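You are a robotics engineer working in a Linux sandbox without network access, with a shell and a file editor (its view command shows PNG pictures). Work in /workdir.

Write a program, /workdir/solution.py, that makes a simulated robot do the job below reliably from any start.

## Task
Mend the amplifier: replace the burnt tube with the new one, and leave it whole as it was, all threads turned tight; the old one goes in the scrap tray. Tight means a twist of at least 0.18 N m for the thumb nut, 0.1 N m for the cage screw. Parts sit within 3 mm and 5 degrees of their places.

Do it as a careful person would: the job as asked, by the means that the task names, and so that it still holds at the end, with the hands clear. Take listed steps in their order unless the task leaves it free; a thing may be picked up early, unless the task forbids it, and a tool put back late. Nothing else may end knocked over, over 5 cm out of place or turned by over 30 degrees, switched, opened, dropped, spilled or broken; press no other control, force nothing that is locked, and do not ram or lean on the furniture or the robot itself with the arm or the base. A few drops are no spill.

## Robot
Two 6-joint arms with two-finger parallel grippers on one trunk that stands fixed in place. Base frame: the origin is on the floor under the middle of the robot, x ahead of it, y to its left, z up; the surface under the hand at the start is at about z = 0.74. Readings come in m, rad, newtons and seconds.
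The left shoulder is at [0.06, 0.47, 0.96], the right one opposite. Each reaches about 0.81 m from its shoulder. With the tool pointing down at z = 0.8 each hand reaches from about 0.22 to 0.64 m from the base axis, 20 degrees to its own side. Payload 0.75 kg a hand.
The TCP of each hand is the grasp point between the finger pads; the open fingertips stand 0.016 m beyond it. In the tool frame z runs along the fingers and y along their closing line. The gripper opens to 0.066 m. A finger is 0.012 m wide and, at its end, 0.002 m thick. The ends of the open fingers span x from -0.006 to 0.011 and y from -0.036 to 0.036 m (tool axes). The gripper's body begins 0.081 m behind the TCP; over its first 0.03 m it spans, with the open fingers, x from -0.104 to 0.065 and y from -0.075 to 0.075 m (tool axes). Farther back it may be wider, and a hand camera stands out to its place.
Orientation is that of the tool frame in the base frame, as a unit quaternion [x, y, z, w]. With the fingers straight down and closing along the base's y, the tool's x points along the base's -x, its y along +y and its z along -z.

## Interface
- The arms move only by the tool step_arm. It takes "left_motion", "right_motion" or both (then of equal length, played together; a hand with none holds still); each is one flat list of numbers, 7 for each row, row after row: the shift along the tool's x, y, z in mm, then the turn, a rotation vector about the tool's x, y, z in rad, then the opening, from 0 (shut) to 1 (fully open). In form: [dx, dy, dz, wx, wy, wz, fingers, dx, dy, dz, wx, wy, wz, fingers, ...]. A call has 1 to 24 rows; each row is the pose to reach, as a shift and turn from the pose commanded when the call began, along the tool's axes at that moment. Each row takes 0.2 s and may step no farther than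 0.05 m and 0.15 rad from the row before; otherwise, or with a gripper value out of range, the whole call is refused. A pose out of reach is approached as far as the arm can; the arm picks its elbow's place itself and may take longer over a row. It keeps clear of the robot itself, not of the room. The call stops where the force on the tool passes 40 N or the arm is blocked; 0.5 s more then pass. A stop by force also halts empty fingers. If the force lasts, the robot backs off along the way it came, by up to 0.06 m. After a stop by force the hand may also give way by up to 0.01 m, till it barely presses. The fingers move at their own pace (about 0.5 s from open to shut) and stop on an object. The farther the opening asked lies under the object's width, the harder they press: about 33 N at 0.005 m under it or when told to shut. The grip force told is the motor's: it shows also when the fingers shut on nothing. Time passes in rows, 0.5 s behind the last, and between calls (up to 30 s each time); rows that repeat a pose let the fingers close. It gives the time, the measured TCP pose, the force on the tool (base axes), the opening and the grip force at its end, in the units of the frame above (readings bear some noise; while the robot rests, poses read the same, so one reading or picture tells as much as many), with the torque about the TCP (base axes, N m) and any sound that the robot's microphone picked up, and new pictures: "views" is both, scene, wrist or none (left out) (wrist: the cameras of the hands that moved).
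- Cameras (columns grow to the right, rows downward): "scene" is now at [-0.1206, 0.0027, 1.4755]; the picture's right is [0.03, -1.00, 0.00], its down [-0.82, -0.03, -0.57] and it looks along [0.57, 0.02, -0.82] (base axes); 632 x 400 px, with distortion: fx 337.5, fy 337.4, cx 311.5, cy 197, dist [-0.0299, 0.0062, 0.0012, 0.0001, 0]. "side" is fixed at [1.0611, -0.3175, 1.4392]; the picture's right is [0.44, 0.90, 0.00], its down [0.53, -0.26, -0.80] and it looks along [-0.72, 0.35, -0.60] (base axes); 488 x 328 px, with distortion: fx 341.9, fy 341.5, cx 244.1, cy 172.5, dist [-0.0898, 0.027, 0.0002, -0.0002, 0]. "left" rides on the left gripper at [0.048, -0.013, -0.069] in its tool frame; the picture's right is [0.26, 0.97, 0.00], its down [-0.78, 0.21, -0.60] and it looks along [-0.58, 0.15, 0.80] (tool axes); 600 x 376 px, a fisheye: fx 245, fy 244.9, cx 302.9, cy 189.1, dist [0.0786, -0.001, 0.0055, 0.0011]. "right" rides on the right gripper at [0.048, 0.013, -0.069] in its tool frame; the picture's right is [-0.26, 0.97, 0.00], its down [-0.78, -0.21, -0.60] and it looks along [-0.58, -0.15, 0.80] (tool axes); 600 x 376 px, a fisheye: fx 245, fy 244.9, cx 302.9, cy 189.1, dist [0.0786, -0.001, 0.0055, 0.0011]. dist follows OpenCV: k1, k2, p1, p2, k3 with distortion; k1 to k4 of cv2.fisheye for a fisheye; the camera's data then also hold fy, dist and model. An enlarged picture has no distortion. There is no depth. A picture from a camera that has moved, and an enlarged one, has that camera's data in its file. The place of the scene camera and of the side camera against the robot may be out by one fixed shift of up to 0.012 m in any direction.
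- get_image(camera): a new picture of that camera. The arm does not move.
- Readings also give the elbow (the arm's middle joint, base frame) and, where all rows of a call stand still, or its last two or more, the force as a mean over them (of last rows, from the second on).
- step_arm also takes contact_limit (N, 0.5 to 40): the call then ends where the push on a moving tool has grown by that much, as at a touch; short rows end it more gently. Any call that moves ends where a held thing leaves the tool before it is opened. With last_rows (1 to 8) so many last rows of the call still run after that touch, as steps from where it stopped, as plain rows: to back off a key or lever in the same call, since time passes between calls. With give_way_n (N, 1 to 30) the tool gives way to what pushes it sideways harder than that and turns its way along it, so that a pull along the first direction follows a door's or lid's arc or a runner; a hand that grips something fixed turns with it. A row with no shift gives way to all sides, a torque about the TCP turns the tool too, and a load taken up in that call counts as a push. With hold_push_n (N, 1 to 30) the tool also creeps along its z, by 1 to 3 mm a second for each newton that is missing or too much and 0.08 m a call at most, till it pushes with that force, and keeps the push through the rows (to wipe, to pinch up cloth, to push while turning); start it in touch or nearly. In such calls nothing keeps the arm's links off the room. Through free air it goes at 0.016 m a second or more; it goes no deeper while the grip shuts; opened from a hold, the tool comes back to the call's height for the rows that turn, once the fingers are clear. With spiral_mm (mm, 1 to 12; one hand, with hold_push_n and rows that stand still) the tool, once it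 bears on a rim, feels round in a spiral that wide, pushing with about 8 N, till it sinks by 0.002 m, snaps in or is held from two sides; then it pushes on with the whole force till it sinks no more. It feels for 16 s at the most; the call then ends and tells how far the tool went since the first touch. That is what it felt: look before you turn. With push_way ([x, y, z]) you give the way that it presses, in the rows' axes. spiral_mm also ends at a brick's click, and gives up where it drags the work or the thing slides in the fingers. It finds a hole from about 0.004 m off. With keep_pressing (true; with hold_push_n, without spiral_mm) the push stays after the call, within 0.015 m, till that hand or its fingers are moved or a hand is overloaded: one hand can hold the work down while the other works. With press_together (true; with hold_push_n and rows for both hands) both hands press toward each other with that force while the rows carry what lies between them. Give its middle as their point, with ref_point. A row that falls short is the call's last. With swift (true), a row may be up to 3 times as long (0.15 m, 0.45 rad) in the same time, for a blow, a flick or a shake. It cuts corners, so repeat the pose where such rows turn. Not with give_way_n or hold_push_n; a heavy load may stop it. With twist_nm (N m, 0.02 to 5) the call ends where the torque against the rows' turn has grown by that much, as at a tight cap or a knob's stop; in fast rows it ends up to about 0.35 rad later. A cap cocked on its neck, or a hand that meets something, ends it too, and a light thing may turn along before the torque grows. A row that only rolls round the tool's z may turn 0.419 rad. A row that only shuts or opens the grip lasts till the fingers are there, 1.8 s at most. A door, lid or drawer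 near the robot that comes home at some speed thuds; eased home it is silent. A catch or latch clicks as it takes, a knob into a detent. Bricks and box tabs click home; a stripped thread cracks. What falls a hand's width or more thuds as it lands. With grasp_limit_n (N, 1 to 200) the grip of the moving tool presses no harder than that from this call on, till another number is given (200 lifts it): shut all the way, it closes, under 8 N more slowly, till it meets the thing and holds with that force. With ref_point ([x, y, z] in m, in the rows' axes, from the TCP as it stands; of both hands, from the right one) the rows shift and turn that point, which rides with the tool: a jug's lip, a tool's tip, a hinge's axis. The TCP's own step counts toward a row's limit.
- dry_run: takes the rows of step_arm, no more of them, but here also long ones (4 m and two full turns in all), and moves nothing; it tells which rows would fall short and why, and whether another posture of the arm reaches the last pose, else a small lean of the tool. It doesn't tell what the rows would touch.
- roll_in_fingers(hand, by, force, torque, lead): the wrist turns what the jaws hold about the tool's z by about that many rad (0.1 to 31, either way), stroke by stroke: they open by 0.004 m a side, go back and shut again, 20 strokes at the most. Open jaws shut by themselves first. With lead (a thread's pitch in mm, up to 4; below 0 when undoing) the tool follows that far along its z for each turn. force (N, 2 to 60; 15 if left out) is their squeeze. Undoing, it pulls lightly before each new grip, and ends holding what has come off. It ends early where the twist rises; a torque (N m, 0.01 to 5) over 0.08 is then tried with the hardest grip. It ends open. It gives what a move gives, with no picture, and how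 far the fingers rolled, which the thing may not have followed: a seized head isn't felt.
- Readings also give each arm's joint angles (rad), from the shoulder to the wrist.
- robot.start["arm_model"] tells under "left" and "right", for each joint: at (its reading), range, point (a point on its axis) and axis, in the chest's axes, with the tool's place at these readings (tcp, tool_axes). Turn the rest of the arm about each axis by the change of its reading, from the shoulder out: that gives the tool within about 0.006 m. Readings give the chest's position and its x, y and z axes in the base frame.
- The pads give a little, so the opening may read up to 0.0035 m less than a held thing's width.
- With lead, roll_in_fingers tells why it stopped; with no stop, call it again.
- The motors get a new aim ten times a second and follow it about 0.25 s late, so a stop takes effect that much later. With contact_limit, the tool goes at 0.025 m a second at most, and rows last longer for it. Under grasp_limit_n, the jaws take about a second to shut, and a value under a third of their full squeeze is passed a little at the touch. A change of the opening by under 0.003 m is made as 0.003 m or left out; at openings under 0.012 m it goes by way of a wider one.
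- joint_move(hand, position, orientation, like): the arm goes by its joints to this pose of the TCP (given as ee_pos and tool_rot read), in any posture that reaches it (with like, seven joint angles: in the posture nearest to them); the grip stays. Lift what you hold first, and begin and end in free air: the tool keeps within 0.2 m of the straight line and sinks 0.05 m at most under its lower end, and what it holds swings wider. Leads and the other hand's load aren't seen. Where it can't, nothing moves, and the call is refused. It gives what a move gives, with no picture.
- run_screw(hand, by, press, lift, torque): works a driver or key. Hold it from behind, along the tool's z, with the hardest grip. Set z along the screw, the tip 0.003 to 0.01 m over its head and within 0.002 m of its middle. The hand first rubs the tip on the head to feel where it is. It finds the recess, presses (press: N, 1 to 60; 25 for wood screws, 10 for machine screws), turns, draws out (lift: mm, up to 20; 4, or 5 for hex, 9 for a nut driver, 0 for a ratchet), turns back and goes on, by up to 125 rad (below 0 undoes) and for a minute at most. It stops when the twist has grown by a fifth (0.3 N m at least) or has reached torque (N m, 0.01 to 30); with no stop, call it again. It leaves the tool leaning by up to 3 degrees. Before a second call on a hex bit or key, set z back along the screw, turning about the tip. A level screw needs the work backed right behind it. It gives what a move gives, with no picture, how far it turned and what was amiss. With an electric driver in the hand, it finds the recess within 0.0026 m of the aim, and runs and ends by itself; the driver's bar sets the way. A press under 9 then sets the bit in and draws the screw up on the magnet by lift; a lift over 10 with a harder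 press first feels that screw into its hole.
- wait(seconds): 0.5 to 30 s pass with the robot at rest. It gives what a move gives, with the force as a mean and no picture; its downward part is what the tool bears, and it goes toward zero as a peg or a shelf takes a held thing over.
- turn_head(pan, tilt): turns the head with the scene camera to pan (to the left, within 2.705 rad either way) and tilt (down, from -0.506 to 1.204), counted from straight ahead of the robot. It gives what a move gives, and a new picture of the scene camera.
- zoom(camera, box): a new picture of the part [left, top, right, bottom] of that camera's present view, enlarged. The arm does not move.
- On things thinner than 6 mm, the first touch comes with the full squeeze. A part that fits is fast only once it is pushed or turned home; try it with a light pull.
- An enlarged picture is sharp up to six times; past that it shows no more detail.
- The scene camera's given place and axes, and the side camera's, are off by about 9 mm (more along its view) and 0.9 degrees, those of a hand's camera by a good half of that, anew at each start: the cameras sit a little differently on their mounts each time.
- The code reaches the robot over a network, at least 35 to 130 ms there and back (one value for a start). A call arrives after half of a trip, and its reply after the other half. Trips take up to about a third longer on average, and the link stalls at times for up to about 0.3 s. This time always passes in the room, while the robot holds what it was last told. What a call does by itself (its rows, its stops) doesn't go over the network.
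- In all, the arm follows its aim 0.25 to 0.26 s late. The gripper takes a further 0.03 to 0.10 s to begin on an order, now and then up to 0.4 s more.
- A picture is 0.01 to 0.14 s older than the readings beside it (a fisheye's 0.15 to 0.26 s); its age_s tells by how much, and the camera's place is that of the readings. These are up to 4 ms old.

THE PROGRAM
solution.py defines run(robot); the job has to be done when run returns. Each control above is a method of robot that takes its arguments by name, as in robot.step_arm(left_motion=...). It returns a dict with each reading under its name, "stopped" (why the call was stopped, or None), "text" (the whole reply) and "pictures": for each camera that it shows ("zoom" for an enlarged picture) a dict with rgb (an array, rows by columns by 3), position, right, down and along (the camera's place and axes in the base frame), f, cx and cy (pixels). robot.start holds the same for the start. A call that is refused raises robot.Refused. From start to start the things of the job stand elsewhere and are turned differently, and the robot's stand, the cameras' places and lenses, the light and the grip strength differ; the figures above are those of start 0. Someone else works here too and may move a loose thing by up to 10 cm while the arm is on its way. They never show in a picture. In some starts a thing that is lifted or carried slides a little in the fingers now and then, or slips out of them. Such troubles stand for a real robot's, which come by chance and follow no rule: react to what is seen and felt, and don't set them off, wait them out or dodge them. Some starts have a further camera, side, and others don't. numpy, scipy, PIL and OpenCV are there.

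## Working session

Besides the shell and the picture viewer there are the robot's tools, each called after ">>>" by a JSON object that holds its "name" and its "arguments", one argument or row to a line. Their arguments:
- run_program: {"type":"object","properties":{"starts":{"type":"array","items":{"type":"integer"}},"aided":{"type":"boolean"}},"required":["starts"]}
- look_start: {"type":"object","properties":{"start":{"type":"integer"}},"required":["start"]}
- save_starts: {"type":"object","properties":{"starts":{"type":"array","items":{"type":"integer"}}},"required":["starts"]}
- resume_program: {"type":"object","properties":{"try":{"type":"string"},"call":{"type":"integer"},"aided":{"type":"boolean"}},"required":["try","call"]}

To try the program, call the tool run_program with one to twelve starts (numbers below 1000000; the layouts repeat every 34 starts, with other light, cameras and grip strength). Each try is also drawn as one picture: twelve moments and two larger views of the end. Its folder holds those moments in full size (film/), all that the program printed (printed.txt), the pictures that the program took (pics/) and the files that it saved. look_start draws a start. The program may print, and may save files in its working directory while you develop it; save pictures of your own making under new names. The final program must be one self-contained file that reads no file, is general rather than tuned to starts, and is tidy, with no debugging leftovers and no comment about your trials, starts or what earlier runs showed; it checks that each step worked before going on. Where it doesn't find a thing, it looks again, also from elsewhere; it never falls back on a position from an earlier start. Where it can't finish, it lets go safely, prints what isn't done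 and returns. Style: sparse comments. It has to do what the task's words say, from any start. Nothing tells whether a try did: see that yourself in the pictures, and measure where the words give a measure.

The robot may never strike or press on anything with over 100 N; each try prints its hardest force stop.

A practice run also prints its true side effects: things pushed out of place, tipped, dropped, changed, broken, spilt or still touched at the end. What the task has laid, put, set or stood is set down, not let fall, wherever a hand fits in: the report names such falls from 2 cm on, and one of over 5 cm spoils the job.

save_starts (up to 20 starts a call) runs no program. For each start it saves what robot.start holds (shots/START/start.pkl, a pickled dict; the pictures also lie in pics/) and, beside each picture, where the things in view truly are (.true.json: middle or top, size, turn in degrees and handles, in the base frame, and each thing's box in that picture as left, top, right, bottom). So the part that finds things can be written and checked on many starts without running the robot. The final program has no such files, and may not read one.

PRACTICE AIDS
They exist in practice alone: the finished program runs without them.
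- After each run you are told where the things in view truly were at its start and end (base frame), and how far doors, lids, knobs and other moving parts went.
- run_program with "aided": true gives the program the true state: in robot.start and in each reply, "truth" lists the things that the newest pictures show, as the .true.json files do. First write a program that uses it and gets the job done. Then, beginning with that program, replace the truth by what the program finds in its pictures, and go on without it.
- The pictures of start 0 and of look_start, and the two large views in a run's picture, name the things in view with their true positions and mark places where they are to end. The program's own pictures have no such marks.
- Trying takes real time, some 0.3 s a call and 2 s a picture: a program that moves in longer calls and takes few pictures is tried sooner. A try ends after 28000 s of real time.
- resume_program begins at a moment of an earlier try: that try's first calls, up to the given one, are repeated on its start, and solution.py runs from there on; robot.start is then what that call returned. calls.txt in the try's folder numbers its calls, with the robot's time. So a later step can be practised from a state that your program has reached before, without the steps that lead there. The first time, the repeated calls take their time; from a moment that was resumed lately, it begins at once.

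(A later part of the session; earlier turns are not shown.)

```bash
cd /workdir && cat src/g_job.py src/h_run.py
```

```text
# ---------------------------------------------------------------- the job

# Left-hand poses (x, y, yaw) for a look over the table; the right hand mirrors them.
SURVEY_POSES = [(0.44, 0.42, -2.2), (0.44, 0.24, -1.2), (0.30, 0.10, -2.4), (0.26, 0.12, -0.9), (0.27, 0.26, -0.3), (0.27, 0.42, 0.5)]
HIGH = 0.98
GROUND = box(shift(0, 0, TABLE), (4000, 4000, 200), (0, 0, -100))
ROBOT = box(shift(0, 0, TABLE), (310, 1200, 280), (0, 0, 0))
SCREW, GLASS, BASE = 0.011, 0.026, 0.033

# Where a tube changes hands, and the tool's poses on it: over its top, and across its base.
MEETING = frame(rot(-X * np.pi / 4), (0.28, 0, 1.0))
END_GRIP = frame(DOWN, Z * 0.046) @ shift(-0.003, 0, -TIP)
PADS = np.array([0.0023, 0, 0.005])
SIDE_GRIP = frame(np.c_[Z, X, Y], Z * 0.009) @ shift(*-PADS)
TUBE_POINTS = np.vstack([ring(radius, z, count=12)[:, :3] for radius, z in ((4, -14), (10, -10), (16.5, 0), (16.5, 18), (13, 61), (9, 70), (0, 74))])


class Job:
    def __init__(self, robot):
        self.cell = Cell(robot)
        self.left, self.right = self.cell.arms
        self.views, self.amp, self.tables, self.threads, self.tight, self.grips, self.homes, self.parked = ({} for _ in range(8))
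        self.deck = self.burnt = self.white = self.plugged = self.part = self.head_error = self.cage_merit = None

    # ------------------------------------------------------------ getting to know the place

    def calibrate(self):
        cell, views = self.cell, []
        for arm in cell.arms:
            cell.anchor(arm, arm.q + arm.sag(arm.q))
        for k in range(len(CALIBRATION_POSES)):
            paths = {}
            for arm, index in zip(cell.arms, (k, k - 7)):
                x, y, z, yaw, *lean = CALIBRATION_POSES[index]
                paths[arm] = arm.route(frame(down(arm.sign * yaw, (arm.sign * lean[0], lean[1], 0)), (x, arm.sign * y, z)))
            cell.play(paths, hold=3)
            for arm in cell.arms:
                if arm.adrift:
                    cell.anchor(arm, arm.q + arm.sag(arm.q))
                views.append(cell.look(arm))
        self.views = {arm: [view for view in views if view.owner is arm] for arm in cell.arms}
        masks = {arm: own_parts(own) for arm, own in self.views.items()}
        if fit_errors(cell.arms, views, pair_up(views, [features(view, masks[view.owner]) for view in views])) < 1500:
            raise Trouble('the pictures have too little in common')

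    def rest(self, arm):
        arm.travel(frame(down(-0.5 * arm.sign), (0.3, 0.38 * arm.sign, 1.06)), HIGH + 0.03)

    def survey(self, arm):
        """New pictures of a hand's side of the table."""
        self.rest(self.right if arm is self.left else self.left)
        if arm.held is None:
            arm.set_grip(OPEN)
        views = []
        for x, y, yaw in SURVEY_POSES:
            upright = down(arm.sign * yaw)
            arm.travel(arm.leaned(frame(rot(upright[:, 1] * 0.3) @ upright, (x, arm.sign * y, 1.05))), HIGH + 0.03, hold=2)
            views.append(self.cell.look(arm))
        if arm.held is None:
            self.views[arm] = views
        return views

    def find_amp(self):
        amp, merit = find_cage(self.views[self.left] + self.views[self.right], STRAP)
        if merit < 0.04:
            for arm in self.cell.arms:
                self.survey(arm)
            raise Trouble('the amplifier is not in sight')
        for arm in self.cell.arms:
            views = facing(self.views[arm], amp[:3, 3], 6)
            self.amp[arm] = fit(cage_shape, amp, views, (6, 6, 5), (0, 0, 2), 0.7)[0] if len(views) > 1 else amp
            self.tables[arm] = Table(self.views[arm], self.amp[arm])

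    def look_round(self, arm, shape, guess, top, radius, reach=6, rolls=(-2.1, 0.0, 2.1)):
        """Find a round part from above, from sides that cancel the camera's own error."""
        point, views = apply(guess, Z * top * MM), []
        for roll in sorted(rolls, key=lambda r: -r * np.sign(arm.q[5])):
            hover = arm.over(point + Z * 0.022, roll)
            if views:
                arm.roll(roll, hold=1)
            elif norm((hover - arm.pose)[:2, 3]) < 0.02:
                arm.go(arm.rolled(hover, arm.q[5]))
                arm.roll(roll, hold=1)
            else:
                arm.travel(hover, HIGH, hold=2)
            views.append(self.cell.zoom(arm, point, radius + reach * MM))
        pose, merit = sight(shape, guess, views, reach, top)
        return pose if merit > 0.2 else None

    # ------------------------------------------------------------ screws

    def thread_of(self, post):
        """Bring the better placed hand over a screw."""
        rise = self.threads[post].rise if post in self.threads else 0.0
        lean = lambda arm: norm(arm.leaned(frame(DOWN, (self.amp[arm] @ POSTS[post])[:3, 3] + TIPS))[:2, 2]) + 1e-3 * (arm.sign > 0) * (2 * post - 1)
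        arm = min(self.cell.arms, key=lean)
        self.rest(self.right if arm is self.left else self.left)
        arm.set_grip(0.04)
        head = self.look_round(arm, screw_shape, self.amp[arm] @ POSTS[post] @ shift(0, 0, rise), 4, 0.008)
        if head is None:
            raise Trouble('a cage screw is not in sight')
        self.tight.setdefault(post, head)
        thread = self.threads[post] = Thread(arm, head[:3, 3] - Z * rise, SCREW, 0.004, rise)
        thread.feel_seat()
        return thread

    def undo_screw(self, post, spare=0.4):
        thread = self.thread_of(post)
        thread.undo(TURNS + spare - thread.rise / PITCH)
        thread.arm.let_go(thread.opening, 0.03)

    def do_screw(self, post):
        thread = self.thread_of(post)
        thread.do_up(0.1)
        self.check_down(thread, screw_shape, self.tight[post], 0.008)

    def check_down(self, thread, shape, tight, radius):
        """Let go of a threaded part and see that it stands as low as it did at first."""
        thread.arm.let_go(thread.width + 0.02, 0.03)
        now = self.look_round(thread.arm, shape, tight, thread.height / MM, radius)
        note('down', None if now is None else (now - tight)[:3, 3] * 1000)
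        if now is None or (now - tight)[2, 3] > 0.003:
            thread.rise = TURNS * PITCH if now is None else min((now - tight)[2, 3], TURNS * PITCH)
            raise Trouble('a thread has not gone down')

    # ------------------------------------------------------------ carrying and parking

    def obstacles(self, arm, but=None):
        """Boxes round the amplifier and what is parked."""
        return amp_boxes(self.amp[arm]) + [ROBOT] + [b for part, pose in self.parked.items() if part is not but for b in part.boxes(pose)]

    def parking(self, part, held, boxes):
        """A place on bare table for a part that the left hand holds."""
        arm, amp = self.left, self.amp[self.left]
        shoulder, hand = arm.chain.points[1], hand_points(part.grip + 0.012)
        rim = oblong(*part.size[:2], 0, count=6)[:, :3]

        def cost(spot):
            pose, room = spot
            free = clearance(apply(pose, rim), boxes)
            return (0.3 * abs(norm((pose[:3, 3] - shoulder)[:2]) - 0.4) - 2 * min(room, part.margin) - min(free, part.distance)
                    + 0.2 * (apply(inv(amp), pose[:3, 3])[:2] + [0.15, -0.02]).clip(0).sum() + 0.01 * abs(heading(pose[:2, 0] @ amp[:2, :2])))

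        yaws = heading(amp[:, 0]) + np.radians([0, 22, 45, 68, 90, 112])
        for pose, _ in sorted(self.tables[arm].free_spots(*part.size[:2], yaws, 0.008), key=cost):
            pose = moved(pose, Z * part.origin)
            grip = pose @ inv(held)
            if (all(arm.reaches(moved(grip, Z * up)) for up in (0, 0.14)) and clearance(apply(grip, hand), boxes) > 0.015
                    and clearance(apply(pose, rim), boxes) > 0.02 and arm.allowed(moved(grip, -X * 0.01))):
                return pose
        raise Trouble(f'there is no room for the {part.name}')

    def grasp(self, arm, pose, part, width, clear, spare=0.016, within=1.2 * MM):
        """Come down on a part from a clear height and grip it."""
        arm.set_grip(width + spare)
        arm.travel(arm.above(pose, clear + 0.014), HIGH)
        arm.hover(pose, clear, within=1.5 * MM)
        if arm.lower(pose, step=6 * MM) > 4 * MM:
            arm.go(arm.above(pose, clear + 0.014))
            raise Trouble('something is in the way of the fingers')
        if norm(gap(arm.pose, pose)[:3] * [1, 1, 0.4]) > within:
            arm.hover(pose, within=within, upright=0.4)
        arm.set_grip(0)
        if not arm.holds(width):
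            arm.let_go(width + spare, clear + 0.014)
            raise Trouble('the fingers did not get hold')
        arm.held = inv(arm.pose) @ part
        arm.held[1, 3] = 0

    def park(self, part):
        arm = self.left
        spot = self.parking(part, arm.held, self.obstacles(arm))
        pose, foot = spot @ inv(arm.held), apply(arm.held, -Z * part.origin)
        if part is CAGE:
            arm.go(arm.raised(moved(arm.pose, (pose - arm.pose)[:3, 3] * [0.6, 0.6, 0]), 0), step=0.02)
        arm.travel(moved(pose, Z * 0.035), max(arm.height() - 0.004, HIGH - 0.03), step=0.02)
        arm.hover(moved(pose, Z * 0.018), point=foot, within=2 * MM)
        if arm.lower(pose, 0.004, foot) > 0.016:
            raise Trouble(f'the {part.name} does not reach the table')
        now = arm.pose @ arm.held
        self.parked[part] = flat_pose(*now[:2, 3], spot[2, 3], heading(now[:, 0]))
        arm.let_go(part.grip + 0.016)

    def on_table(self, part):
        """Whether a part lies on the table; one that has slipped out may be back at its place instead."""
        fallen = self.cell.fallen
        if fallen is not None:
            self.parked[part] = flat_pose(*fallen[:2, 3], TABLE + part.origin, heading(fallen[:, 0]))
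            try:
                self.find_part(part)
                self.cell.fallen = None
            except Trouble:
                del self.parked[part]
        return part in self.parked

    def lift(self, part):
        {CAGE: self.lift_cage, NUT: self.lift_nut, BAR: self.lift_bar}[part]()

    def take_off(self, part):
        self.part = part
        if self.left.held is None:
            if self.on_table(part):
                return
            self.lift(part)
        self.park(part)

    def obtain(self, part):
        self.part = part
        if self.left.held is None:
            (self.fetch if self.on_table(part) else self.lift)(part)

    def look_about(self, arm, point, height):
        """Wide pictures all round a spot."""
        arm.set_grip(OPEN)
        if clearance(np.r_[point[:2], STRAP][None], amp_boxes(self.amp[arm])) < 0.1:
            height = max(height, 0.945)
        views = []
        for roll in np.array([2.1, 0, -2.1]) * (1 if arm.q[5] > 0 else -1):
            if views:
                arm.roll(roll, hold=1)
            else:
                arm.travel(arm.over(np.r_[point[:2], height], roll), HIGH, hold=2)
            views.append(self.cell.look(arm))
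        return views

    def table_in(self, arm, views, z):
        return Table(views, self.amp[arm], z, self.tables[arm].tint)

    def spot_part(self, part, views):
        """Where a parked part lies in some views, or None."""
        last = self.parked[part]
        if part is CAGE:
            guesses = [find_cage(views, TABLE + part.origin, (0.1, 0.72), (-0.1, 0.8))[0]]
        else:
            table = self.table_in(self.left, views, TABLE + part.size[2] * MM)
            odd = (np.abs(table.bright) > 0.4) | (np.hypot(table.red, table.yellow) > 0.17)
            guesses = table.oblongs(odd & (self.tables[self.left].room > 0), ~odd & np.isfinite(table.red), *np.multiply(part.size[:2], 0.9))
        guesses = [last] + [moved(M, Z * (last - M)[2, 3]) for M in guesses if M is not None]
        fits = [fit(part.shape, M, views, (9, 9, 0), (0, 0, 6 * (part is not NUT)), 0.7)
                for M in guesses if clearance(M[None, :3, 3], amp_boxes(self.amp[self.left])) > 0.01]
        pose, merit = max(fits, key=lambda found: found[1] - 0.3 * norm((found[0] - last)[:3, 3]), default=(last, 0.0))
        turn = heading(last[:, 0]) - heading(pose[:, 0])
        return pose @ frame(rot(Z * (turn if part is NUT else turn - wrap(turn, np.pi)))) if merit > part.merit else None

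    def find_part(self, part):
        arm = self.left
        for _ in range(3):
            last = self.parked[part]
            pose = self.spot_part(part, self.look_about(arm, last[:3, 3], 0.98 if part is CAGE else 0.93))
            if pose is None:
                pose = self.spot_part(part, self.survey(arm))
            if pose is not None:
                self.parked[part] = pose
                if norm((pose - last)[:2, 3]) < 0.03:
                    return pose
        raise Trouble(f'the {part.name} is not in sight')

    def fetch(self, part):
        """Take a parked part up again, with the grip that it came off with."""
        arm, found = self.left, self.find_part(part)
        boxes, hand = self.obstacles(arm, part), hand_points(part.grip + 0.016)

        def merit(turn):
            pose = found @ frame(rot(Z * turn)) @ self.grips[part]
            return min(clearance(apply(pose, hand), boxes), 0.02) - 0.002 * abs(turn) - (not all(arm.reaches(moved(pose, Z * up)) for up in (0, 0.1)))

        found = found @ frame(rot(Z * max(np.arange(-np.pi, np.pi, np.pi / 8 if part is NUT else np.pi), key=merit)))
        pose = found @ self.grips[part]
        pose = moved(pose, Z * max(0, TABLE + 0.002 - apply(pose, hand)[:, 2].min()))
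        self.grasp(arm, pose, found, part.grip, 0.026 if part is CAGE else 0.018)
        del self.parked[part]

    def in_hand(self, part, guess, *ranges):
        """How the left camera sees the part that its hand holds; a wider range has to fit clearly better."""
        arm = self.left
        view = self.cell.zoom(arm, (arm.pose @ guess)[:3, 3], 0.032 if part is NUT else 0.06)
        fits = [fit(part.shape, arm.pose @ guess, [view], *limits, 0.3) for limits in ranges]
        pose, merit = fits[int(np.argmax([merit - 0.04 * k for k, (_, merit) in enumerate(fits)]))]
        return inv(arm.pose) @ pose, merit

    def pull_off_stud(self, part, pose):
        """Lift a gripped part straight off the stud, noting how it sat; tells whether it came."""
        arm = self.left
        arm.held, start = inv(arm.pose) @ pose, arm.pose
        if self.cell.fallen is None:
            self.grips[part] = shift(*-inv(arm.held)[:2, 3], 0) @ inv(arm.held)
            self.homes[part] = pose, arm.held, *self.in_hand(part, arm.held, ((2, 2, 1), (0, 0, 2 * (part is BAR))))
        arm.go(moved(start, Z * 0.016), step=0.004, hold=1)
        if (arm.pose - start)[2, 3] < 0.006 or not arm.holds(part.grip):
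            return False
        arm.go(arm.raised(start, 0.045), step=0.008)
        return True

    def put_over_stud(self, part, entry):
        """Fetch a part and bring it down over the stud, which it meets at a height."""
        arm, (home, held, first, clear) = self.left, self.homes[part]
< truncated lines 299-547 >
...ray[:3, 3] + Z * 0.21) @ shift(0.01, -0.14, 0)), HIGH, hold=2)
            tray, merit = see([self.cell.look(arm)])
        if merit < 0.45:
            tray, merit = see(self.survey(arm))
        if merit < 0.35:
            raise Trouble('the scrap tray is not in sight')
        return tray

    def scrap_tube(self):
        arm, tray = self.right, self.locate_tray()
        rim = [box(tray, size, np.multiply(middle, (s, s, 1))) for s in (1, -1) for size, middle in (((6, 140, 32), (52, 0, -16)), ((110, 6, 32), (0, 67, -16)))]
        spots = [tray @ flat_pose(0, y, -0.028, yaw) for yaw in np.arange(12) * np.pi / 6 for y in (0, 0.014, -0.014)]
        self.bring_down(spots, rim + self.obstacles(arm), BASE)
        view = self.cell.look(arm)
        floor = apply(tray, np.mgrid[-0.046:0.047:0.004, -0.062:0.063:0.004, -0.028:-0.027].reshape(3, -1).T)
        uv = view.project(floor[view.inside(view.project(floor)) & ~view.hides(floor)])
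        _, green, blue = np.log(view.sample(view.rgb, uv) + 14.0).T
        note('yellow', len(uv), np.percentile(green - blue - self.tables[arm].tint[1], [10, 30, 50, 90]))
        if np.mean(green - blue - self.tables[arm].tint[1] > 0.25) < 0.7:
            arm.go(arm.raised(arm.pose, 0.06))
            raise Trouble('the scrap tray is not under the tube')
        arm.let_go(BASE + 0.01, 0.05)

    def locate_tube(self, views, skip):
        """A loose tube, checked by a close look, and a map of the table round it; skip tells where not to look in a map."""
        arm, refuted = self.right, []
        xy = self.tables[arm].xy
        for attempt in range(8):
            allowed = np.all([norm(xy - arm.chain.points[1, :2]) < 0.68] + [norm(xy - spot) > 0.03 for spot in refuted], 0)
            table = self.table_in(arm, views, TABLE + 0.015)
            guess = find_tube(table, views, allowed & ~skip(table))[0]
            for _ in range(2 * (guess is not None)):
                spot = apply(guess, Z * 0.03)
                close = self.look_about(arm, spot, 0.93)
                table = self.table_in(arm, close, TABLE + 0.015)
                guess, merit = find_tube(table, close, allowed & ~skip(table) & (norm(xy - spot[:2]) < 0.14))
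                note('close', merit)
                if guess is None:
                    break
                if norm((apply(guess, Z * 0.03) - spot)[:2]) < 0.04:
                    sharp = [self.cell.zoom(arm, apply(guess, Z * 0.03), 0.055)]
                    if fit(tube_shape, guess, sharp, (2, 2, 2), (2, 2, 0), 0.3)[1] > 0.36:
                        return guess, table
                    refuted.append(spot[:2])
                    break
            if attempt % 2:
                views, refuted = self.survey(arm), refuted if attempt < 5 else []
        raise Trouble('the tube is not in sight')

    def tube_grips(self, tube, table):
        """Costs and poses of the right hand on a loose tube: across its base, or else on its glass."""
        axis = apply(tube, np.outer(np.linspace(-0.01, 0.07, 17), Z))[:, :2]
        apart = norm(table.xy[:, :, None] - axis).min(-1)
        tall = (table.yellow > 0.4) | (table.red > 0.3) | ((table.bright < -0.45) & (table.red + table.yellow < -0.1) & (apart > 0.028))
        heights = TABLE + ndimage.maximum_filter(np.maximum(0.02 * (table.yellow > 0.08), 0.033 * tall) * ~table.amp, 2)
        boxes, ways = self.obstacles(self.right), []
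        other = apply(END_GRIP, hand_points(0.045))
        for site, width, extra in ((0.0, BASE, 0.0), (0.034, GLASS, 0.012)):
            hand = hand_points(width + 0.012)
            for pitch in np.radians([0, -15, 15, -30, 30, -50]):
                for flip in (0, np.pi):
                    grip = shift(0, 0, site) @ SIDE_GRIP @ about(PADS, Y * pitch) @ about(PADS, Z * flip)
                    if not site and norm(apply(grip, hand)[:, None] - apply(frame(rot(Z * np.pi / 2)), other)).min() < 0.015:
                        continue
                    for roll in np.radians(range(-180, 180, 12)):
                        for back in (0, 0.004, 0.007):
                            pose = spun(tube, -Z) @ frame(rot(Z * roll)) @ grip @ shift(0, 0, -back)
                            if pose[2, 2] < -0.62:
                                points = apply(pose, hand)
                                crowding = max(0, (table.at(heights, points) - points[:, 2]).max() + 0.002) + max(0, 0.01 - clearance(points, boxes))
                                ways.append((3 * crowding + extra + 0.3 * back + 0.006 * norm(pose[:2, 2]) + 0.0003 * flip, pose))
        return ways

    def take_up(self, tube, table):
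        """Lift a loose tube with the right hand; tells whether that holds it by its base."""
        arm = self.right
        pose = self.first_possible(arm, self.tube_grips(tube, table))
        width = BASE if apply(inv(tube) @ pose, PADS)[2] < 0.025 else GLASS
        note('grip', width, np.degrees(pose[:2, 2]).round(1), (inv(tube) @ pose)[:3].round(3).tolist())
        self.grasp(arm, pose, tube, width, 0.034, 0.012, 1.5 * MM)
        arm.go(moved(arm.pose, Z * 0.03), step=0.008, hold=1)
        return width == BASE

    def last_views(self):
        """Pictures in which to look for a loose tube first."""
        self.rest(self.left)
        return self.views[self.right] if self.cell.fallen is None else self.look_about(self.right, self.cell.fallen[:3, 3], 0.96)

    def pick_tube(self):
        """Get the new tube into the right hand, by its base."""
        views = self.last_views()
        for _ in range(3):
            if self.take_up(*self.locate_tube(views, lambda table: table.tray)):
                return
            self.lay_down(GLASS)
            views = self.look_about(self.right, self.right.pose[:3, 3], 0.95)
        raise Trouble('the base of the new tube is out of reach')

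    def take_by_top(self, grip=None):
        """The left hand takes hold of the tube that the right one presents."""
        arm, giver = self.left, self.right
        tube, views = giver.pose @ giver.held, []
        arm.set_grip(OPEN)
        away = spun(tube, MEETING[:3, 0]) @ END_GRIP @ shift(0, 0, -0.045)
        if norm((arm.pose - away)[:3, 3]) > 0.06:
            arm.travel(away, 1.05)
        else:
            arm.go(arm.rolled(away, arm.q[5]))
        for roll in np.array([2.1, 0, -2.1]) * (1 if arm.q[5] > 0 else -1):
            arm.roll(roll, hold=1)
            views.append(self.cell.zoom(arm, apply(tube, Z * 0.04), 0.045))
        tube, merit = self.see_tube(tube_shape, tube, views, (10, 10, 10), (8, 8, 0), 0.5)
        if merit < 0.35:
            raise Trouble('the tube is not in the right hand')
        pose = arm.rolled(tube @ END_GRIP @ shift(0.003, 0, 0), arm.q[5]) @ shift(-0.003, 0, 0) if grip is None else tube @ grip
        arm.roll(arm.need(pose)[5])
        arm.go(pose, step=0.015)
        arm.hover(pose, within=1.0 * MM)
        arm.set_grip(0)
        if not arm.holds(GLASS):
            raise Trouble('the left hand did not get hold')
        arm.held = inv(arm.pose) @ tube

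    def inspect_tube(self):
        """Turn the left hand's tube before the right camera to learn how it sits and where its key line is."""
        arm, rows, misses, line = self.left, [], [], np.zeros(180)
        outward = ring(1 / MM, 0, count=180)[:, :3]
        wall = 0.0167 * outward + Z * np.linspace(0.0025, 0.0145, 9)[:, None, None]
        for roll in np.linspace(2.62, -2.62, 6) * (1 if arm.q[5] > 0 else -1):
            arm.roll(roll, hold=2)
            guess = arm.pose @ arm.held
            view = self.side_view(guess)
            tube, merit = self.see_tube(tube_foot_shape, guess, [view], (8, 4, 12), (0, 8, 0))
            if merit > 0.3:
                local, front = inv(guess) @ tube, unit(apply(inv(tube), view.eye) * [1, 1, 0])
                across = np.cross(Z, front)
                rows.append([*across[:2], 1])
                misses.append([local[:3, 3] @ across, local[:3, 2] @ across, local[2, 3]])
                strip = np.log(view.sample(view.grey, view.project(apply(tube, wall))) + 14)
                lighter = np.sort(strip - np.maximum(np.roll(strip, 8, 1), np.roll(strip, -8, 1)), 0)[1]
                line += (lighter - 0.35).clip(0) * (outward @ front - 0.45).clip(0)
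        if len(rows) < 5 or not line.any():
            raise Trouble('the key line of the tube is not in sight')
        offset, slant, _ = np.linalg.lstsq(rows, misses, rcond=None)[0].T
        note('misses', (np.array(misses) * 1000).round(1).tolist(), offset * 1000, np.degrees(slant), line.argmax() * 2, line[line > 0])
        key = (line * (outward @ outward[line.argmax()] > 0.96)) @ outward
        arm.held = arm.held @ spun(frame(rot(swing(Z, [*slant[:2], 1])), (*offset[:2], np.median(misses, 0)[2])), -key)

    def hand_to_left(self):
        """Get the new tube into the left hand so that it can be plugged in."""
        self.present(self.right)
        grip = None
        for _ in range(4):
            self.take_by_top(grip)
            self.withdraw(self.right, 0.045)
            self.inspect_tube()
            held = self.left.held
            note('room', self.seat_room(inv(held)), np.degrees(norm(held[:2, 2])), apply(held, Z * 0.048))
            if self.seat_room(inv(held)) > 0.005 and norm(held[:2, 2]) < 0.06 and norm(apply(held, Z * 0.048) - (0.003, 0, 0.014)) < 0.007:
                return
            grip = self.seat_grip()
            self.left.roll(self.left.need(spun(self.left.pose, MEETING[:3, 0]))[5])
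            self.take_by_base()
            self.withdraw(self.left, 0.045)
        raise Trouble('the new tube does not sit well in the fingers')

    def plug_tube(self):
        """Push the left hand's tube into the socket; tells whether it snapped home."""
        arm, socket = self.left, self.deck @ SOCKETS[self.burnt]
        pose, foot = socket @ inv(arm.held), arm.held[:3, 3]
        self.rest(self.right)
        arm.travel(moved(pose, Z * 0.05), HIGH, step=0.02)
        self.cell.snapped = False
        if self.insert(arm, pose, foot, 0.014) < 0.0085:
            for force in (9, 12, 15, 18, 21):
                if not (self.cell.snapped or self.cell.cut):
                    arm.push(force, foot, hold=1)
        self.plugged = self.cell.snapped
        if self.plugged:
            arm.push(0, foot)
            arm.let_go(GLASS + 0.012, 0.06)
        else:
            arm.go(moved(pose, Z * 0.05), step=0.008)
        return self.plugged

    def key_turn(self):
        """How far the head camera sees the plugged tube turned from the socket's mark."""
        socket = self.head_error @ self.deck @ SOCKETS[self.burnt]
        for _ in range(2):
            seen, merit = fit(tube_key_shape, socket, [self.cell.zoom(None, apply(socket, Z * 0.01), 0.05)], (6, 6, 0), (0, 0, 12), 0.25)
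            if merit > 0.6:
                break
            self.rest(self.left)
        note('key', np.degrees(gap(socket, seen)[5]), merit)
        return gap(socket, seen)[5] * (merit > 0.45)

    def scrap_burnt(self):
        arm = self.right
        if arm.held is None and self.left.held is None:
            if self.cell.fallen is None or self.tube_tops()[self.burnt] > 0.8 * self.white:
                self.pull_tube()
            else:
                views = self.views[arm]
                new = find_tube(self.table_in(arm, views, TABLE + 0.015), views, True)[0]
                tube, table = self.locate_tube(self.last_views(), lambda table: norm(table.xy - apply(new, Z * 0.03)[:2]) < 0.025)
                if table.at(table.tray * 1.0, apply(tube, Z * 0.03)[None])[0] > 0.5:
                    return
                self.take_up(tube, table)
        if self.left.held is not None:
            self.hand_to_right()
        self.scrap_tube()

    def fit_new(self):
        if not self.plugged:
            if self.left.held is not None:
                self.hand_to_right()
            if self.right.held is None:
                self.pick_tube()
            self.hand_to_left()
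        for _ in range(3):
            if not (self.plugged or self.plug_tube() or self.plug_tube()):
                break
            turn = self.key_turn()
            if abs(turn) < np.radians(2.8):
                return
            self.pull_tube()
            self.left.held = self.left.held @ frame(rot(Z * turn))
        raise Trouble('the new tube does not go into its socket the right way')

    # ------------------------------------------------------------ the whole job

    def steps(self):
        return [('calibrate the arms', self.calibrate), ('find the amplifier', self.find_amp),
                ('undo the left cage screw', partial(self.undo_screw, 0)), ('undo the right cage screw', partial(self.undo_screw, 1)),
                *[(f'take the {part.name} off', partial(self.take_off, part)) for part in (CAGE, NUT, BAR)],
                ('tell which tube is burnt', self.find_burnt), ('put the burnt tube in the scrap tray', self.scrap_burnt),
                ('plug the new tube in', self.fit_new), ('put the retainer bar back', self.bar_on),
                ('put the thumb nut back', self.nut_on), ('tighten the thumb nut', self.do_nut), ('put the cage back', self.cage_on),
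                ('tighten the left cage screw', partial(self.do_screw, 0)), ('tighten the right cage screw', partial(self.do_screw, 1))]

    def attempt(self, text, step, tries=5):
        self.cell.fallen = None
        for again in range(tries):
            try:
                if again:
                    self.back_off()
                step()
                return True
            except Exception as trouble:
                print(f'{text}: {trouble}')
                note('TROUBLE', trouble)
        return False

    def back_off(self):
        """Draw empty hands back along their fingers, and lift what the others hold."""
        for arm in sorted(self.cell.arms, key=lambda arm: arm.held is not None):
            if arm.held is None and arm.height() < 1.04:
                arm.set_grip(max(arm.width + 0.012, 0.03))
                arm.go(arm.leaned(arm.pose @ shift(0, 0, -0.04), 0.22), step=0.012)
            elif arm.height() < HIGH:
                arm.go(arm.raised(arm.pose, 0.04), step=0.012)

    def empty_hands(self):
        if self.left.held is not None:
            self.park(self.part) if self.part else self.hand_to_right()
        if self.right.held is not None:
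            self.lay_down(BASE)

    def clear_hands(self):
        for arm in self.cell.arms:
            self.rest(arm)


def run(robot):
    job = Job(robot)
    steps = job.steps()
    while steps and job.attempt(*steps[0]):
        steps.pop(0)
    if steps:
        job.attempt('draw back', job.back_off, 1)
        job.attempt('set down what the hands hold', job.empty_hands)
    job.attempt('clear the hands', job.clear_hands)
    print('Not done: ' + '; '.join(text for text, _ in steps) if steps else 'The amplifier is mended.')
```

```bash
cd /workdir && sed -n 290,552p src/g_job.py
```

```text
        arm.go(moved(start, Z * 0.016), step=0.004, hold=1)
        if (arm.pose - start)[2, 3] < 0.006 or not arm.holds(part.grip):
            return False
        arm.go(arm.raised(start, 0.045), step=0.008)
        return True

    def put_over_stud(self, part, entry):
        """Fetch a part and bring it down over the stud, which it meets at a height."""
        arm, (home, held, first, clear) = self.left, self.homes[part]
        self.obtain(part)
        arm.travel(arm.raised(home @ inv(arm.held), 0.045), HIGH - 0.02, step=0.02, hold=1)
        for _ in range(4):
            seen, merit = self.in_hand(part, arm.held @ inv(held) @ first, ((4, 0, 1), (0, 0, 0)), ((6, 0, 10), (0, 10, 0)))
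            if merit > 0.6 * clear:
                arm.held = held @ inv(first) @ seen
            if self.insert(arm, home @ inv(arm.held), arm.held[:3, 3], entry) < 0.003:
                return
            arm.go(arm.raised(arm.pose, 0.03), step=0.008, hold=1)
        raise Trouble(f'the {part.name} does not go over the stud')

    def insert(self, arm, pose, point, entry, depth=0.0):
        """Lower a held part past an entry, feeling round if it rests there; tells how high it has stayed."""
        arm.hover(moved(pose, Z * (entry + 0.006)), point=point, within=1.0 * MM, upright=0.25)
        first = max(entry - 0.008, depth)
        if arm.lower(moved(pose, Z * first), 0.002, point) + first < entry - 0.004:
            return arm.lower(moved(pose, Z * depth), 0.004, point) + depth
        arm.feel_in()
        return arm.height(point) - apply(pose, point)[2]

    # ------------------------------------------------------------ the cage

    def cage_picture(self, cage):
        return self.cell.zoom(None, apply(cage, [(x, y, z) for x in (-0.126, 0.126) for y, z in ((-0.051, -0.124), (0.02, 0))]), 0.025)

    def see_cage(self):
        """Correct the held cage's place in the fingers by the head camera."""
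        arm = self.left
        cage = self.head_error @ arm.pose @ arm.held
        cage, merit = fit_cage(cage, self.cage_picture(cage), ((14, 0, 10), (0, 6, 0)), ((2, 0, 2), (0.6, 1, 1)))
        if merit > 0.6 * self.cage_merit:
            arm.held = inv(arm.pose) @ inv(self.head_error) @ cage

    def lift_cage(self):
        arm, amp = self.left, self.amp[self.left]
        self.rest(self.right)
        if self.head_error is None:
            cage, self.cage_merit = fit_cage(amp, self.cage_picture(amp), ((25, 25, 0), (0, 0, 2)), ((2.5, 6, 6), (1, 1, 1)), TURNS * PITCH)
            self.head_error = cage @ inv(amp)
        grips = [shift(0, 0, 0.024) @ frame(rot(-Y * lean) @ DOWN) for lean in np.arange(0, 0.85, 0.02)]
        self.grips[CAGE] = next((g for g in grips if arm.bend(moved(amp @ g, Z * 0.145)) > 0.75), grips[-1])
        self.grasp(arm, amp @ self.grips[CAGE], amp, CAGE.grip, 0.026, 0.024, 2 * MM)
        seated, arm.load = arm.pose, Z * 3.0
        arm.go(moved(seated, Z * 0.018), step=0.004, hold=1)
        if (arm.pose - seated)[2, 3] < 0.008:
            arm.go(seated, step=0.004)
            arm.let_go(CAGE.grip + 0.02)
            for post in (0, 1):
                self.undo_screw(post, 1.5)
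            raise Trouble('the cage was held down')
        arm.go(*[moved(seated, Z * up - 0.004 * amp[:3, 1]) for up in (0.04, 0.145)], step=0.012)

    def cage_on(self):
        arm, amp = self.left, self.amp[self.left]
        self.obtain(CAGE)
        arm.load = Z * 3.0
        goal = lambda up, front=0.0: moved(amp @ inv(arm.held), Z * up - front * amp[:3, 1])
        top = goal(0.145, 0.005)
        arm.go(arm.raised(arm.pose, (top - arm.pose)[2, 3]), step=0.02)
        arm.go(arm.raised(moved(top, (arm.pose - top)[:3, 3] * [0.4, 0.4, 0]), 0), top, step=0.02, hold=2)
        self.see_cage()
        arm.bias = np.zeros(3)
        arm.go(goal(0.145, 0.005), goal(0.035, 0.004), step=0.012, hold=2)
        self.see_cage()
        for _ in range(4):
            arm.hover(goal(0.018), point=arm.held[:3, 3], within=0.9 * MM, upright=0.25)
            self.see_cage()
            ends = [(x, y, z) for x in (-0.11, 0.11) for y, z in ((0, 0), (0, -0.06))]
            if norm((apply(arm.pose @ arm.held, ends) - apply(amp, ends))[:, :2]).max() < 1.2 * MM:
                break
        if arm.lower(goal(0), 0.004, arm.held[:3, 3]) > 0.003:
            raise Trouble('the cage does not go down on its pins')
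        arm.let_go(CAGE.grip + 0.02)

    # ------------------------------------------------------------ the nut and the bar

    def lift_nut(self):
        arm, amp = self.left, self.amp[self.left]
        arm.set_grip(0.045)
        rise = self.threads[NUT].rise if NUT in self.threads else 0.0
        nut = self.look_round(arm, nut_shape, amp @ STUD @ shift(0, 0, rise), 16, 0.016)
        if nut is None:
            raise Trouble('the thumb nut is not in sight')
        self.deck = moved(amp, (self.tight.setdefault(NUT, nut) - amp @ STUD)[:3, 3] * [1, 1, 0])
        thread = self.threads[NUT] = Thread(arm, (self.deck @ STUD)[:3, 3], NUT.grip, 0.016, rise)
        arm.set_grip(thread.opening)
        arm.hover(thread.pose(arm.q[5], 0.02 + rise), within=1.5 * MM)
        thread.undo(TURNS + 0.3 - rise / PITCH)
        for _ in range(4):
            thread.take(0.0, 0.003)
            if self.pull_off_stud(NUT, flat_pose(*thread.seat + Z * thread.rise, heading(-arm.pose[:, 0]))):
                return
            thread.undo(1)
        raise Trouble('the thumb nut does not come off')

    def nut_on(self):
        self.put_over_stud(NUT, 0.008)
        self.left.set_grip(self.threads[NUT].opening)

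    def do_nut(self):
        arm, thread = self.left, self.threads[NUT]
        arm.set_grip(thread.opening)
        if arm.height() > thread.seat[2] + 0.02:
            arm.travel(thread.pose(0, 0.03), HIGH)
        thread.do_up(0.2)
        self.check_down(thread, nut_shape, self.tight[NUT], 0.016)

    def lift_bar(self):
        arm, bar = self.left, self.deck @ STUD
        grips = [shift(0, 0, -0.010) @ frame(rot(-Y * lean) @ DOWN) @ shift(-2 * MM, 0, -TIP) for lean in np.arange(0, 0.6, 0.02)]
        grip = next((g for g in grips if arm.bend(moved(bar @ g, Z * 0.045)) > 0.5), grips[-1])
        self.grasp(arm, bar @ grip, bar, BAR.grip, 0.014, 0.012)
        if not self.pull_off_stud(BAR, bar):
            arm.let_go(BAR.grip + 0.012)
            raise Trouble('the retainer bar does not come off')

    def bar_on(self):
        self.put_over_stud(BAR, 0.017)
        self.left.let_go(BAR.grip + 0.012)

    # ------------------------------------------------------------ the tubes

    def tube_tops(self):
        """How light it is at the top of each socket's tube."""
        views = self.look_about(self.left, (self.deck @ STUD)[:3, 3], 0.945)
        cap = np.vstack([ring(13 * np.sin(a), 61 + 13 * np.cos(a))[:, :3] for a in (0.2, 0.4, 0.6)])
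        return [np.median([view.sample(view.grey, view.project(apply(self.deck @ socket, cap))) for view in views]) for socket in SOCKETS]

    def find_burnt(self):
        """The burnt tube is the one whose mirror top has gone white."""
        light = self.tube_tops()
        note('light', light)
        self.burnt, self.white, self.part = int(np.argmax(light)), max(light), None

    def seat_room(self, grip):
        """The room round the left hand at a pose on the socket's tube; none if it cannot get there."""
        socket = self.deck @ SOCKETS[self.burnt]
        others = amp_boxes(self.deck) + [box(self.deck @ SOCKETS[1 - self.burnt], (28, 28, 76), (0, 0, 38))]
        pose = socket @ grip
        return clearance(apply(pose, hand_points(GLASS + 0.012)), others) * all(self.left.reaches(moved(pose, Z * up), 0.15) for up in (0, 0.05))

    def seat_grip(self):
        return max((frame(rot(Z * turn)) @ END_GRIP for turn in np.arange(0, 2 * np.pi, np.pi / 8)), key=self.seat_room)

    def pull_tube(self):
        arm, socket = self.left, self.deck @ SOCKETS[self.burnt]
        self.grasp(arm, socket @ self.seat_grip(), socket, GLASS, 0.034, 0.012)
        start = arm.pose
        for force in (8, 14, 20, 26, 32):
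            arm.push(-force, hold=1)
            if (arm.pose - start)[2, 3] > 0.005:
                break
        else:
            arm.push(0)
            arm.let_go(GLASS + 0.012)
            raise Trouble('the tube does not come out')
        self.plugged = False
        arm.go(arm.raised(start, 0.06), step=0.012)

    def present(self, arm):
        """Carry the held tube to where it changes hands."""
        pose = MEETING @ inv(spun(arm.held, -X if arm is self.left else Z))
        arm.travel(pose, 1.02, step=0.02, hold=1)

    def see_tube(self, shape, guess, views, shifts, turns, grain=0.3):
        """A fit whose y is toward the first camera; the tube keeps the roll of the guess."""
        start = spun(guess, views[0].eye - guess[:3, 3])
        # The discs inside the glass look like the rim of the base, so the search sets out from several heights.
        fits = [fit(shape, start @ shift(0, 0, up * MM), views, (*shifts[:2], 3), turns, grain) for up in np.arange(2 - shifts[2], shifts[2], 4)]
        pose, merit = max(fits, key=lambda found: found[1] - 4 * abs((inv(start) @ found[0])[1, 3]))
        return spun(pose, guess[:3, 1]), merit

    def side_view(self, tube):
        return self.cell.zoom(self.right, apply(tube, Z * 0.016), 0.05)

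    def take_by_base(self):
        """The right hand takes hold of the tube that the left one presents."""
        arm, giver = self.right, self.left
        tube, views = giver.pose @ giver.held, []
        grip = lambda back: spun(tube, MEETING[:3, 1]) @ SIDE_GRIP @ shift(0, 0, -back)
        arm.set_grip(OPEN)
        for back, reach in ((0.075, 14), (0.04, 4)):
            arm.travel(grip(back), 1.03 if norm((grip(back) - arm.pose)[:3, 3]) > 0.08 else 0, hold=2)
            views.append(self.side_view(tube))
            tube, merit = self.see_tube(tube_foot_shape, tube, views[::-1], (reach, reach / 2, reach), (0, reach / 2, 0))
        if merit < 0.25:
            raise Trouble('the tube is not in the left hand')
        arm.go(grip(0), step=0.015)
        arm.hover(grip(0), within=1.2 * MM)
        arm.set_grip(0)
        if not arm.holds(BASE):
            raise Trouble('the right hand did not get hold')
        arm.held = inv(arm.pose) @ tube
        arm.held[1, 3] = 0

    def withdraw(self, arm, back=0.05):
        arm.set_grip(OPEN)
        arm.go(arm.pose @ shift(0, 0, -back), step=0.015, hold=1)

    def hand_to_right(self):
        self.present(self.left)
        self.take_by_base()
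        self.withdraw(self.left)
        self.rest(self.left)

    def bring_down(self, spots, boxes, width):
        """Lower the right hand's tube till it lies at one of some level poses."""
        arm, hand, ways = self.right, hand_points(width + 0.01), []
        held = spun(arm.held, Z) @ shift(0, 0, 0.03)
        for spot in spots:
            for pitch in np.radians([0, -12, 12, -24, 24]):
                for roll in np.radians(range(-45, 46, 15)):
                    pose = spot @ frame(rot(Y * (1.62 + pitch)) @ rot(Z * (roll - np.pi / 2))) @ inv(held)
                    points = apply(pose, np.vstack([apply(arm.held, TUBE_POINTS), hand]))
                    up = spot[2, 3] - points[:, 2].min()
                    ways.append((up + 0.004 * abs(roll) - 2 * min(clearance(points + Z * up, boxes), 0.01), moved(pose, Z * up)))
        pose = self.first_possible(arm, ways)
        arm.travel(arm.raised(pose, 0.05), HIGH, step=0.02)
        arm.hover(moved(pose, Z * 0.036), within=2.5 * MM)
        if arm.lower(pose, 0.003) > 0.012:
            arm.go(arm.raised(pose, 0.06))
            raise Trouble('something is in the way of the tube')

    def lay_down(self, width):
        """Lay the right hand's tube on bare table."""
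        arm = self.right
        spots = sorted(self.tables[arm].free_spots(90, 60, np.arange(8) * np.pi / 4, 0.02),
                       key=lambda spot: 0.3 * norm(spot[0][:2, 3] - (0.36, -0.34)) - min(spot[1], 0.05))
        self.bring_down([spot for spot, _ in spots[:24]], self.obstacles(arm), width)
        arm.let_go(width + 0.01, 0.05)

    def first_possible(self, arm, ways):
        """Of some costs and poses near the table, the cheapest pose that the hand can take."""
        asked = 0
        for _, pose in sorted(ways, key=lambda way: way[0]):
            if asked < 60 and all(arm.reaches(moved(pose, Z * up)) for up in (0, 0.05)):
                asked += 1
                if arm.allowed(pose):
                    return pose
        raise Trouble(f'the {arm.side} hand cannot get there')

    def locate_tray(self):
        """The tray as it stands now, seen past the tube in the right hand."""
        arm = self.right
        see = lambda views: find_tray(self.table_in(arm, views, TABLE + 0.032), views)
        tray, merit = see(self.views[arm])
        if merit > 0.35:
            yaw = heading(tray[:3, 3] - arm.chain.points[1]) - np.pi / 2
            arm.travel(arm.leaned(frame(down(yaw), tray[:3, 3] + Z * 0.21) @ shift(0.01, -0.14, 0)), HIGH, hold=2)
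            tray, merit = see([self.cell.look(arm)])
        if merit < 0.45:
            tray, merit = see(self.survey(arm))
        if merit < 0.35:
            raise Trouble('the scrap tray is not in sight')
```

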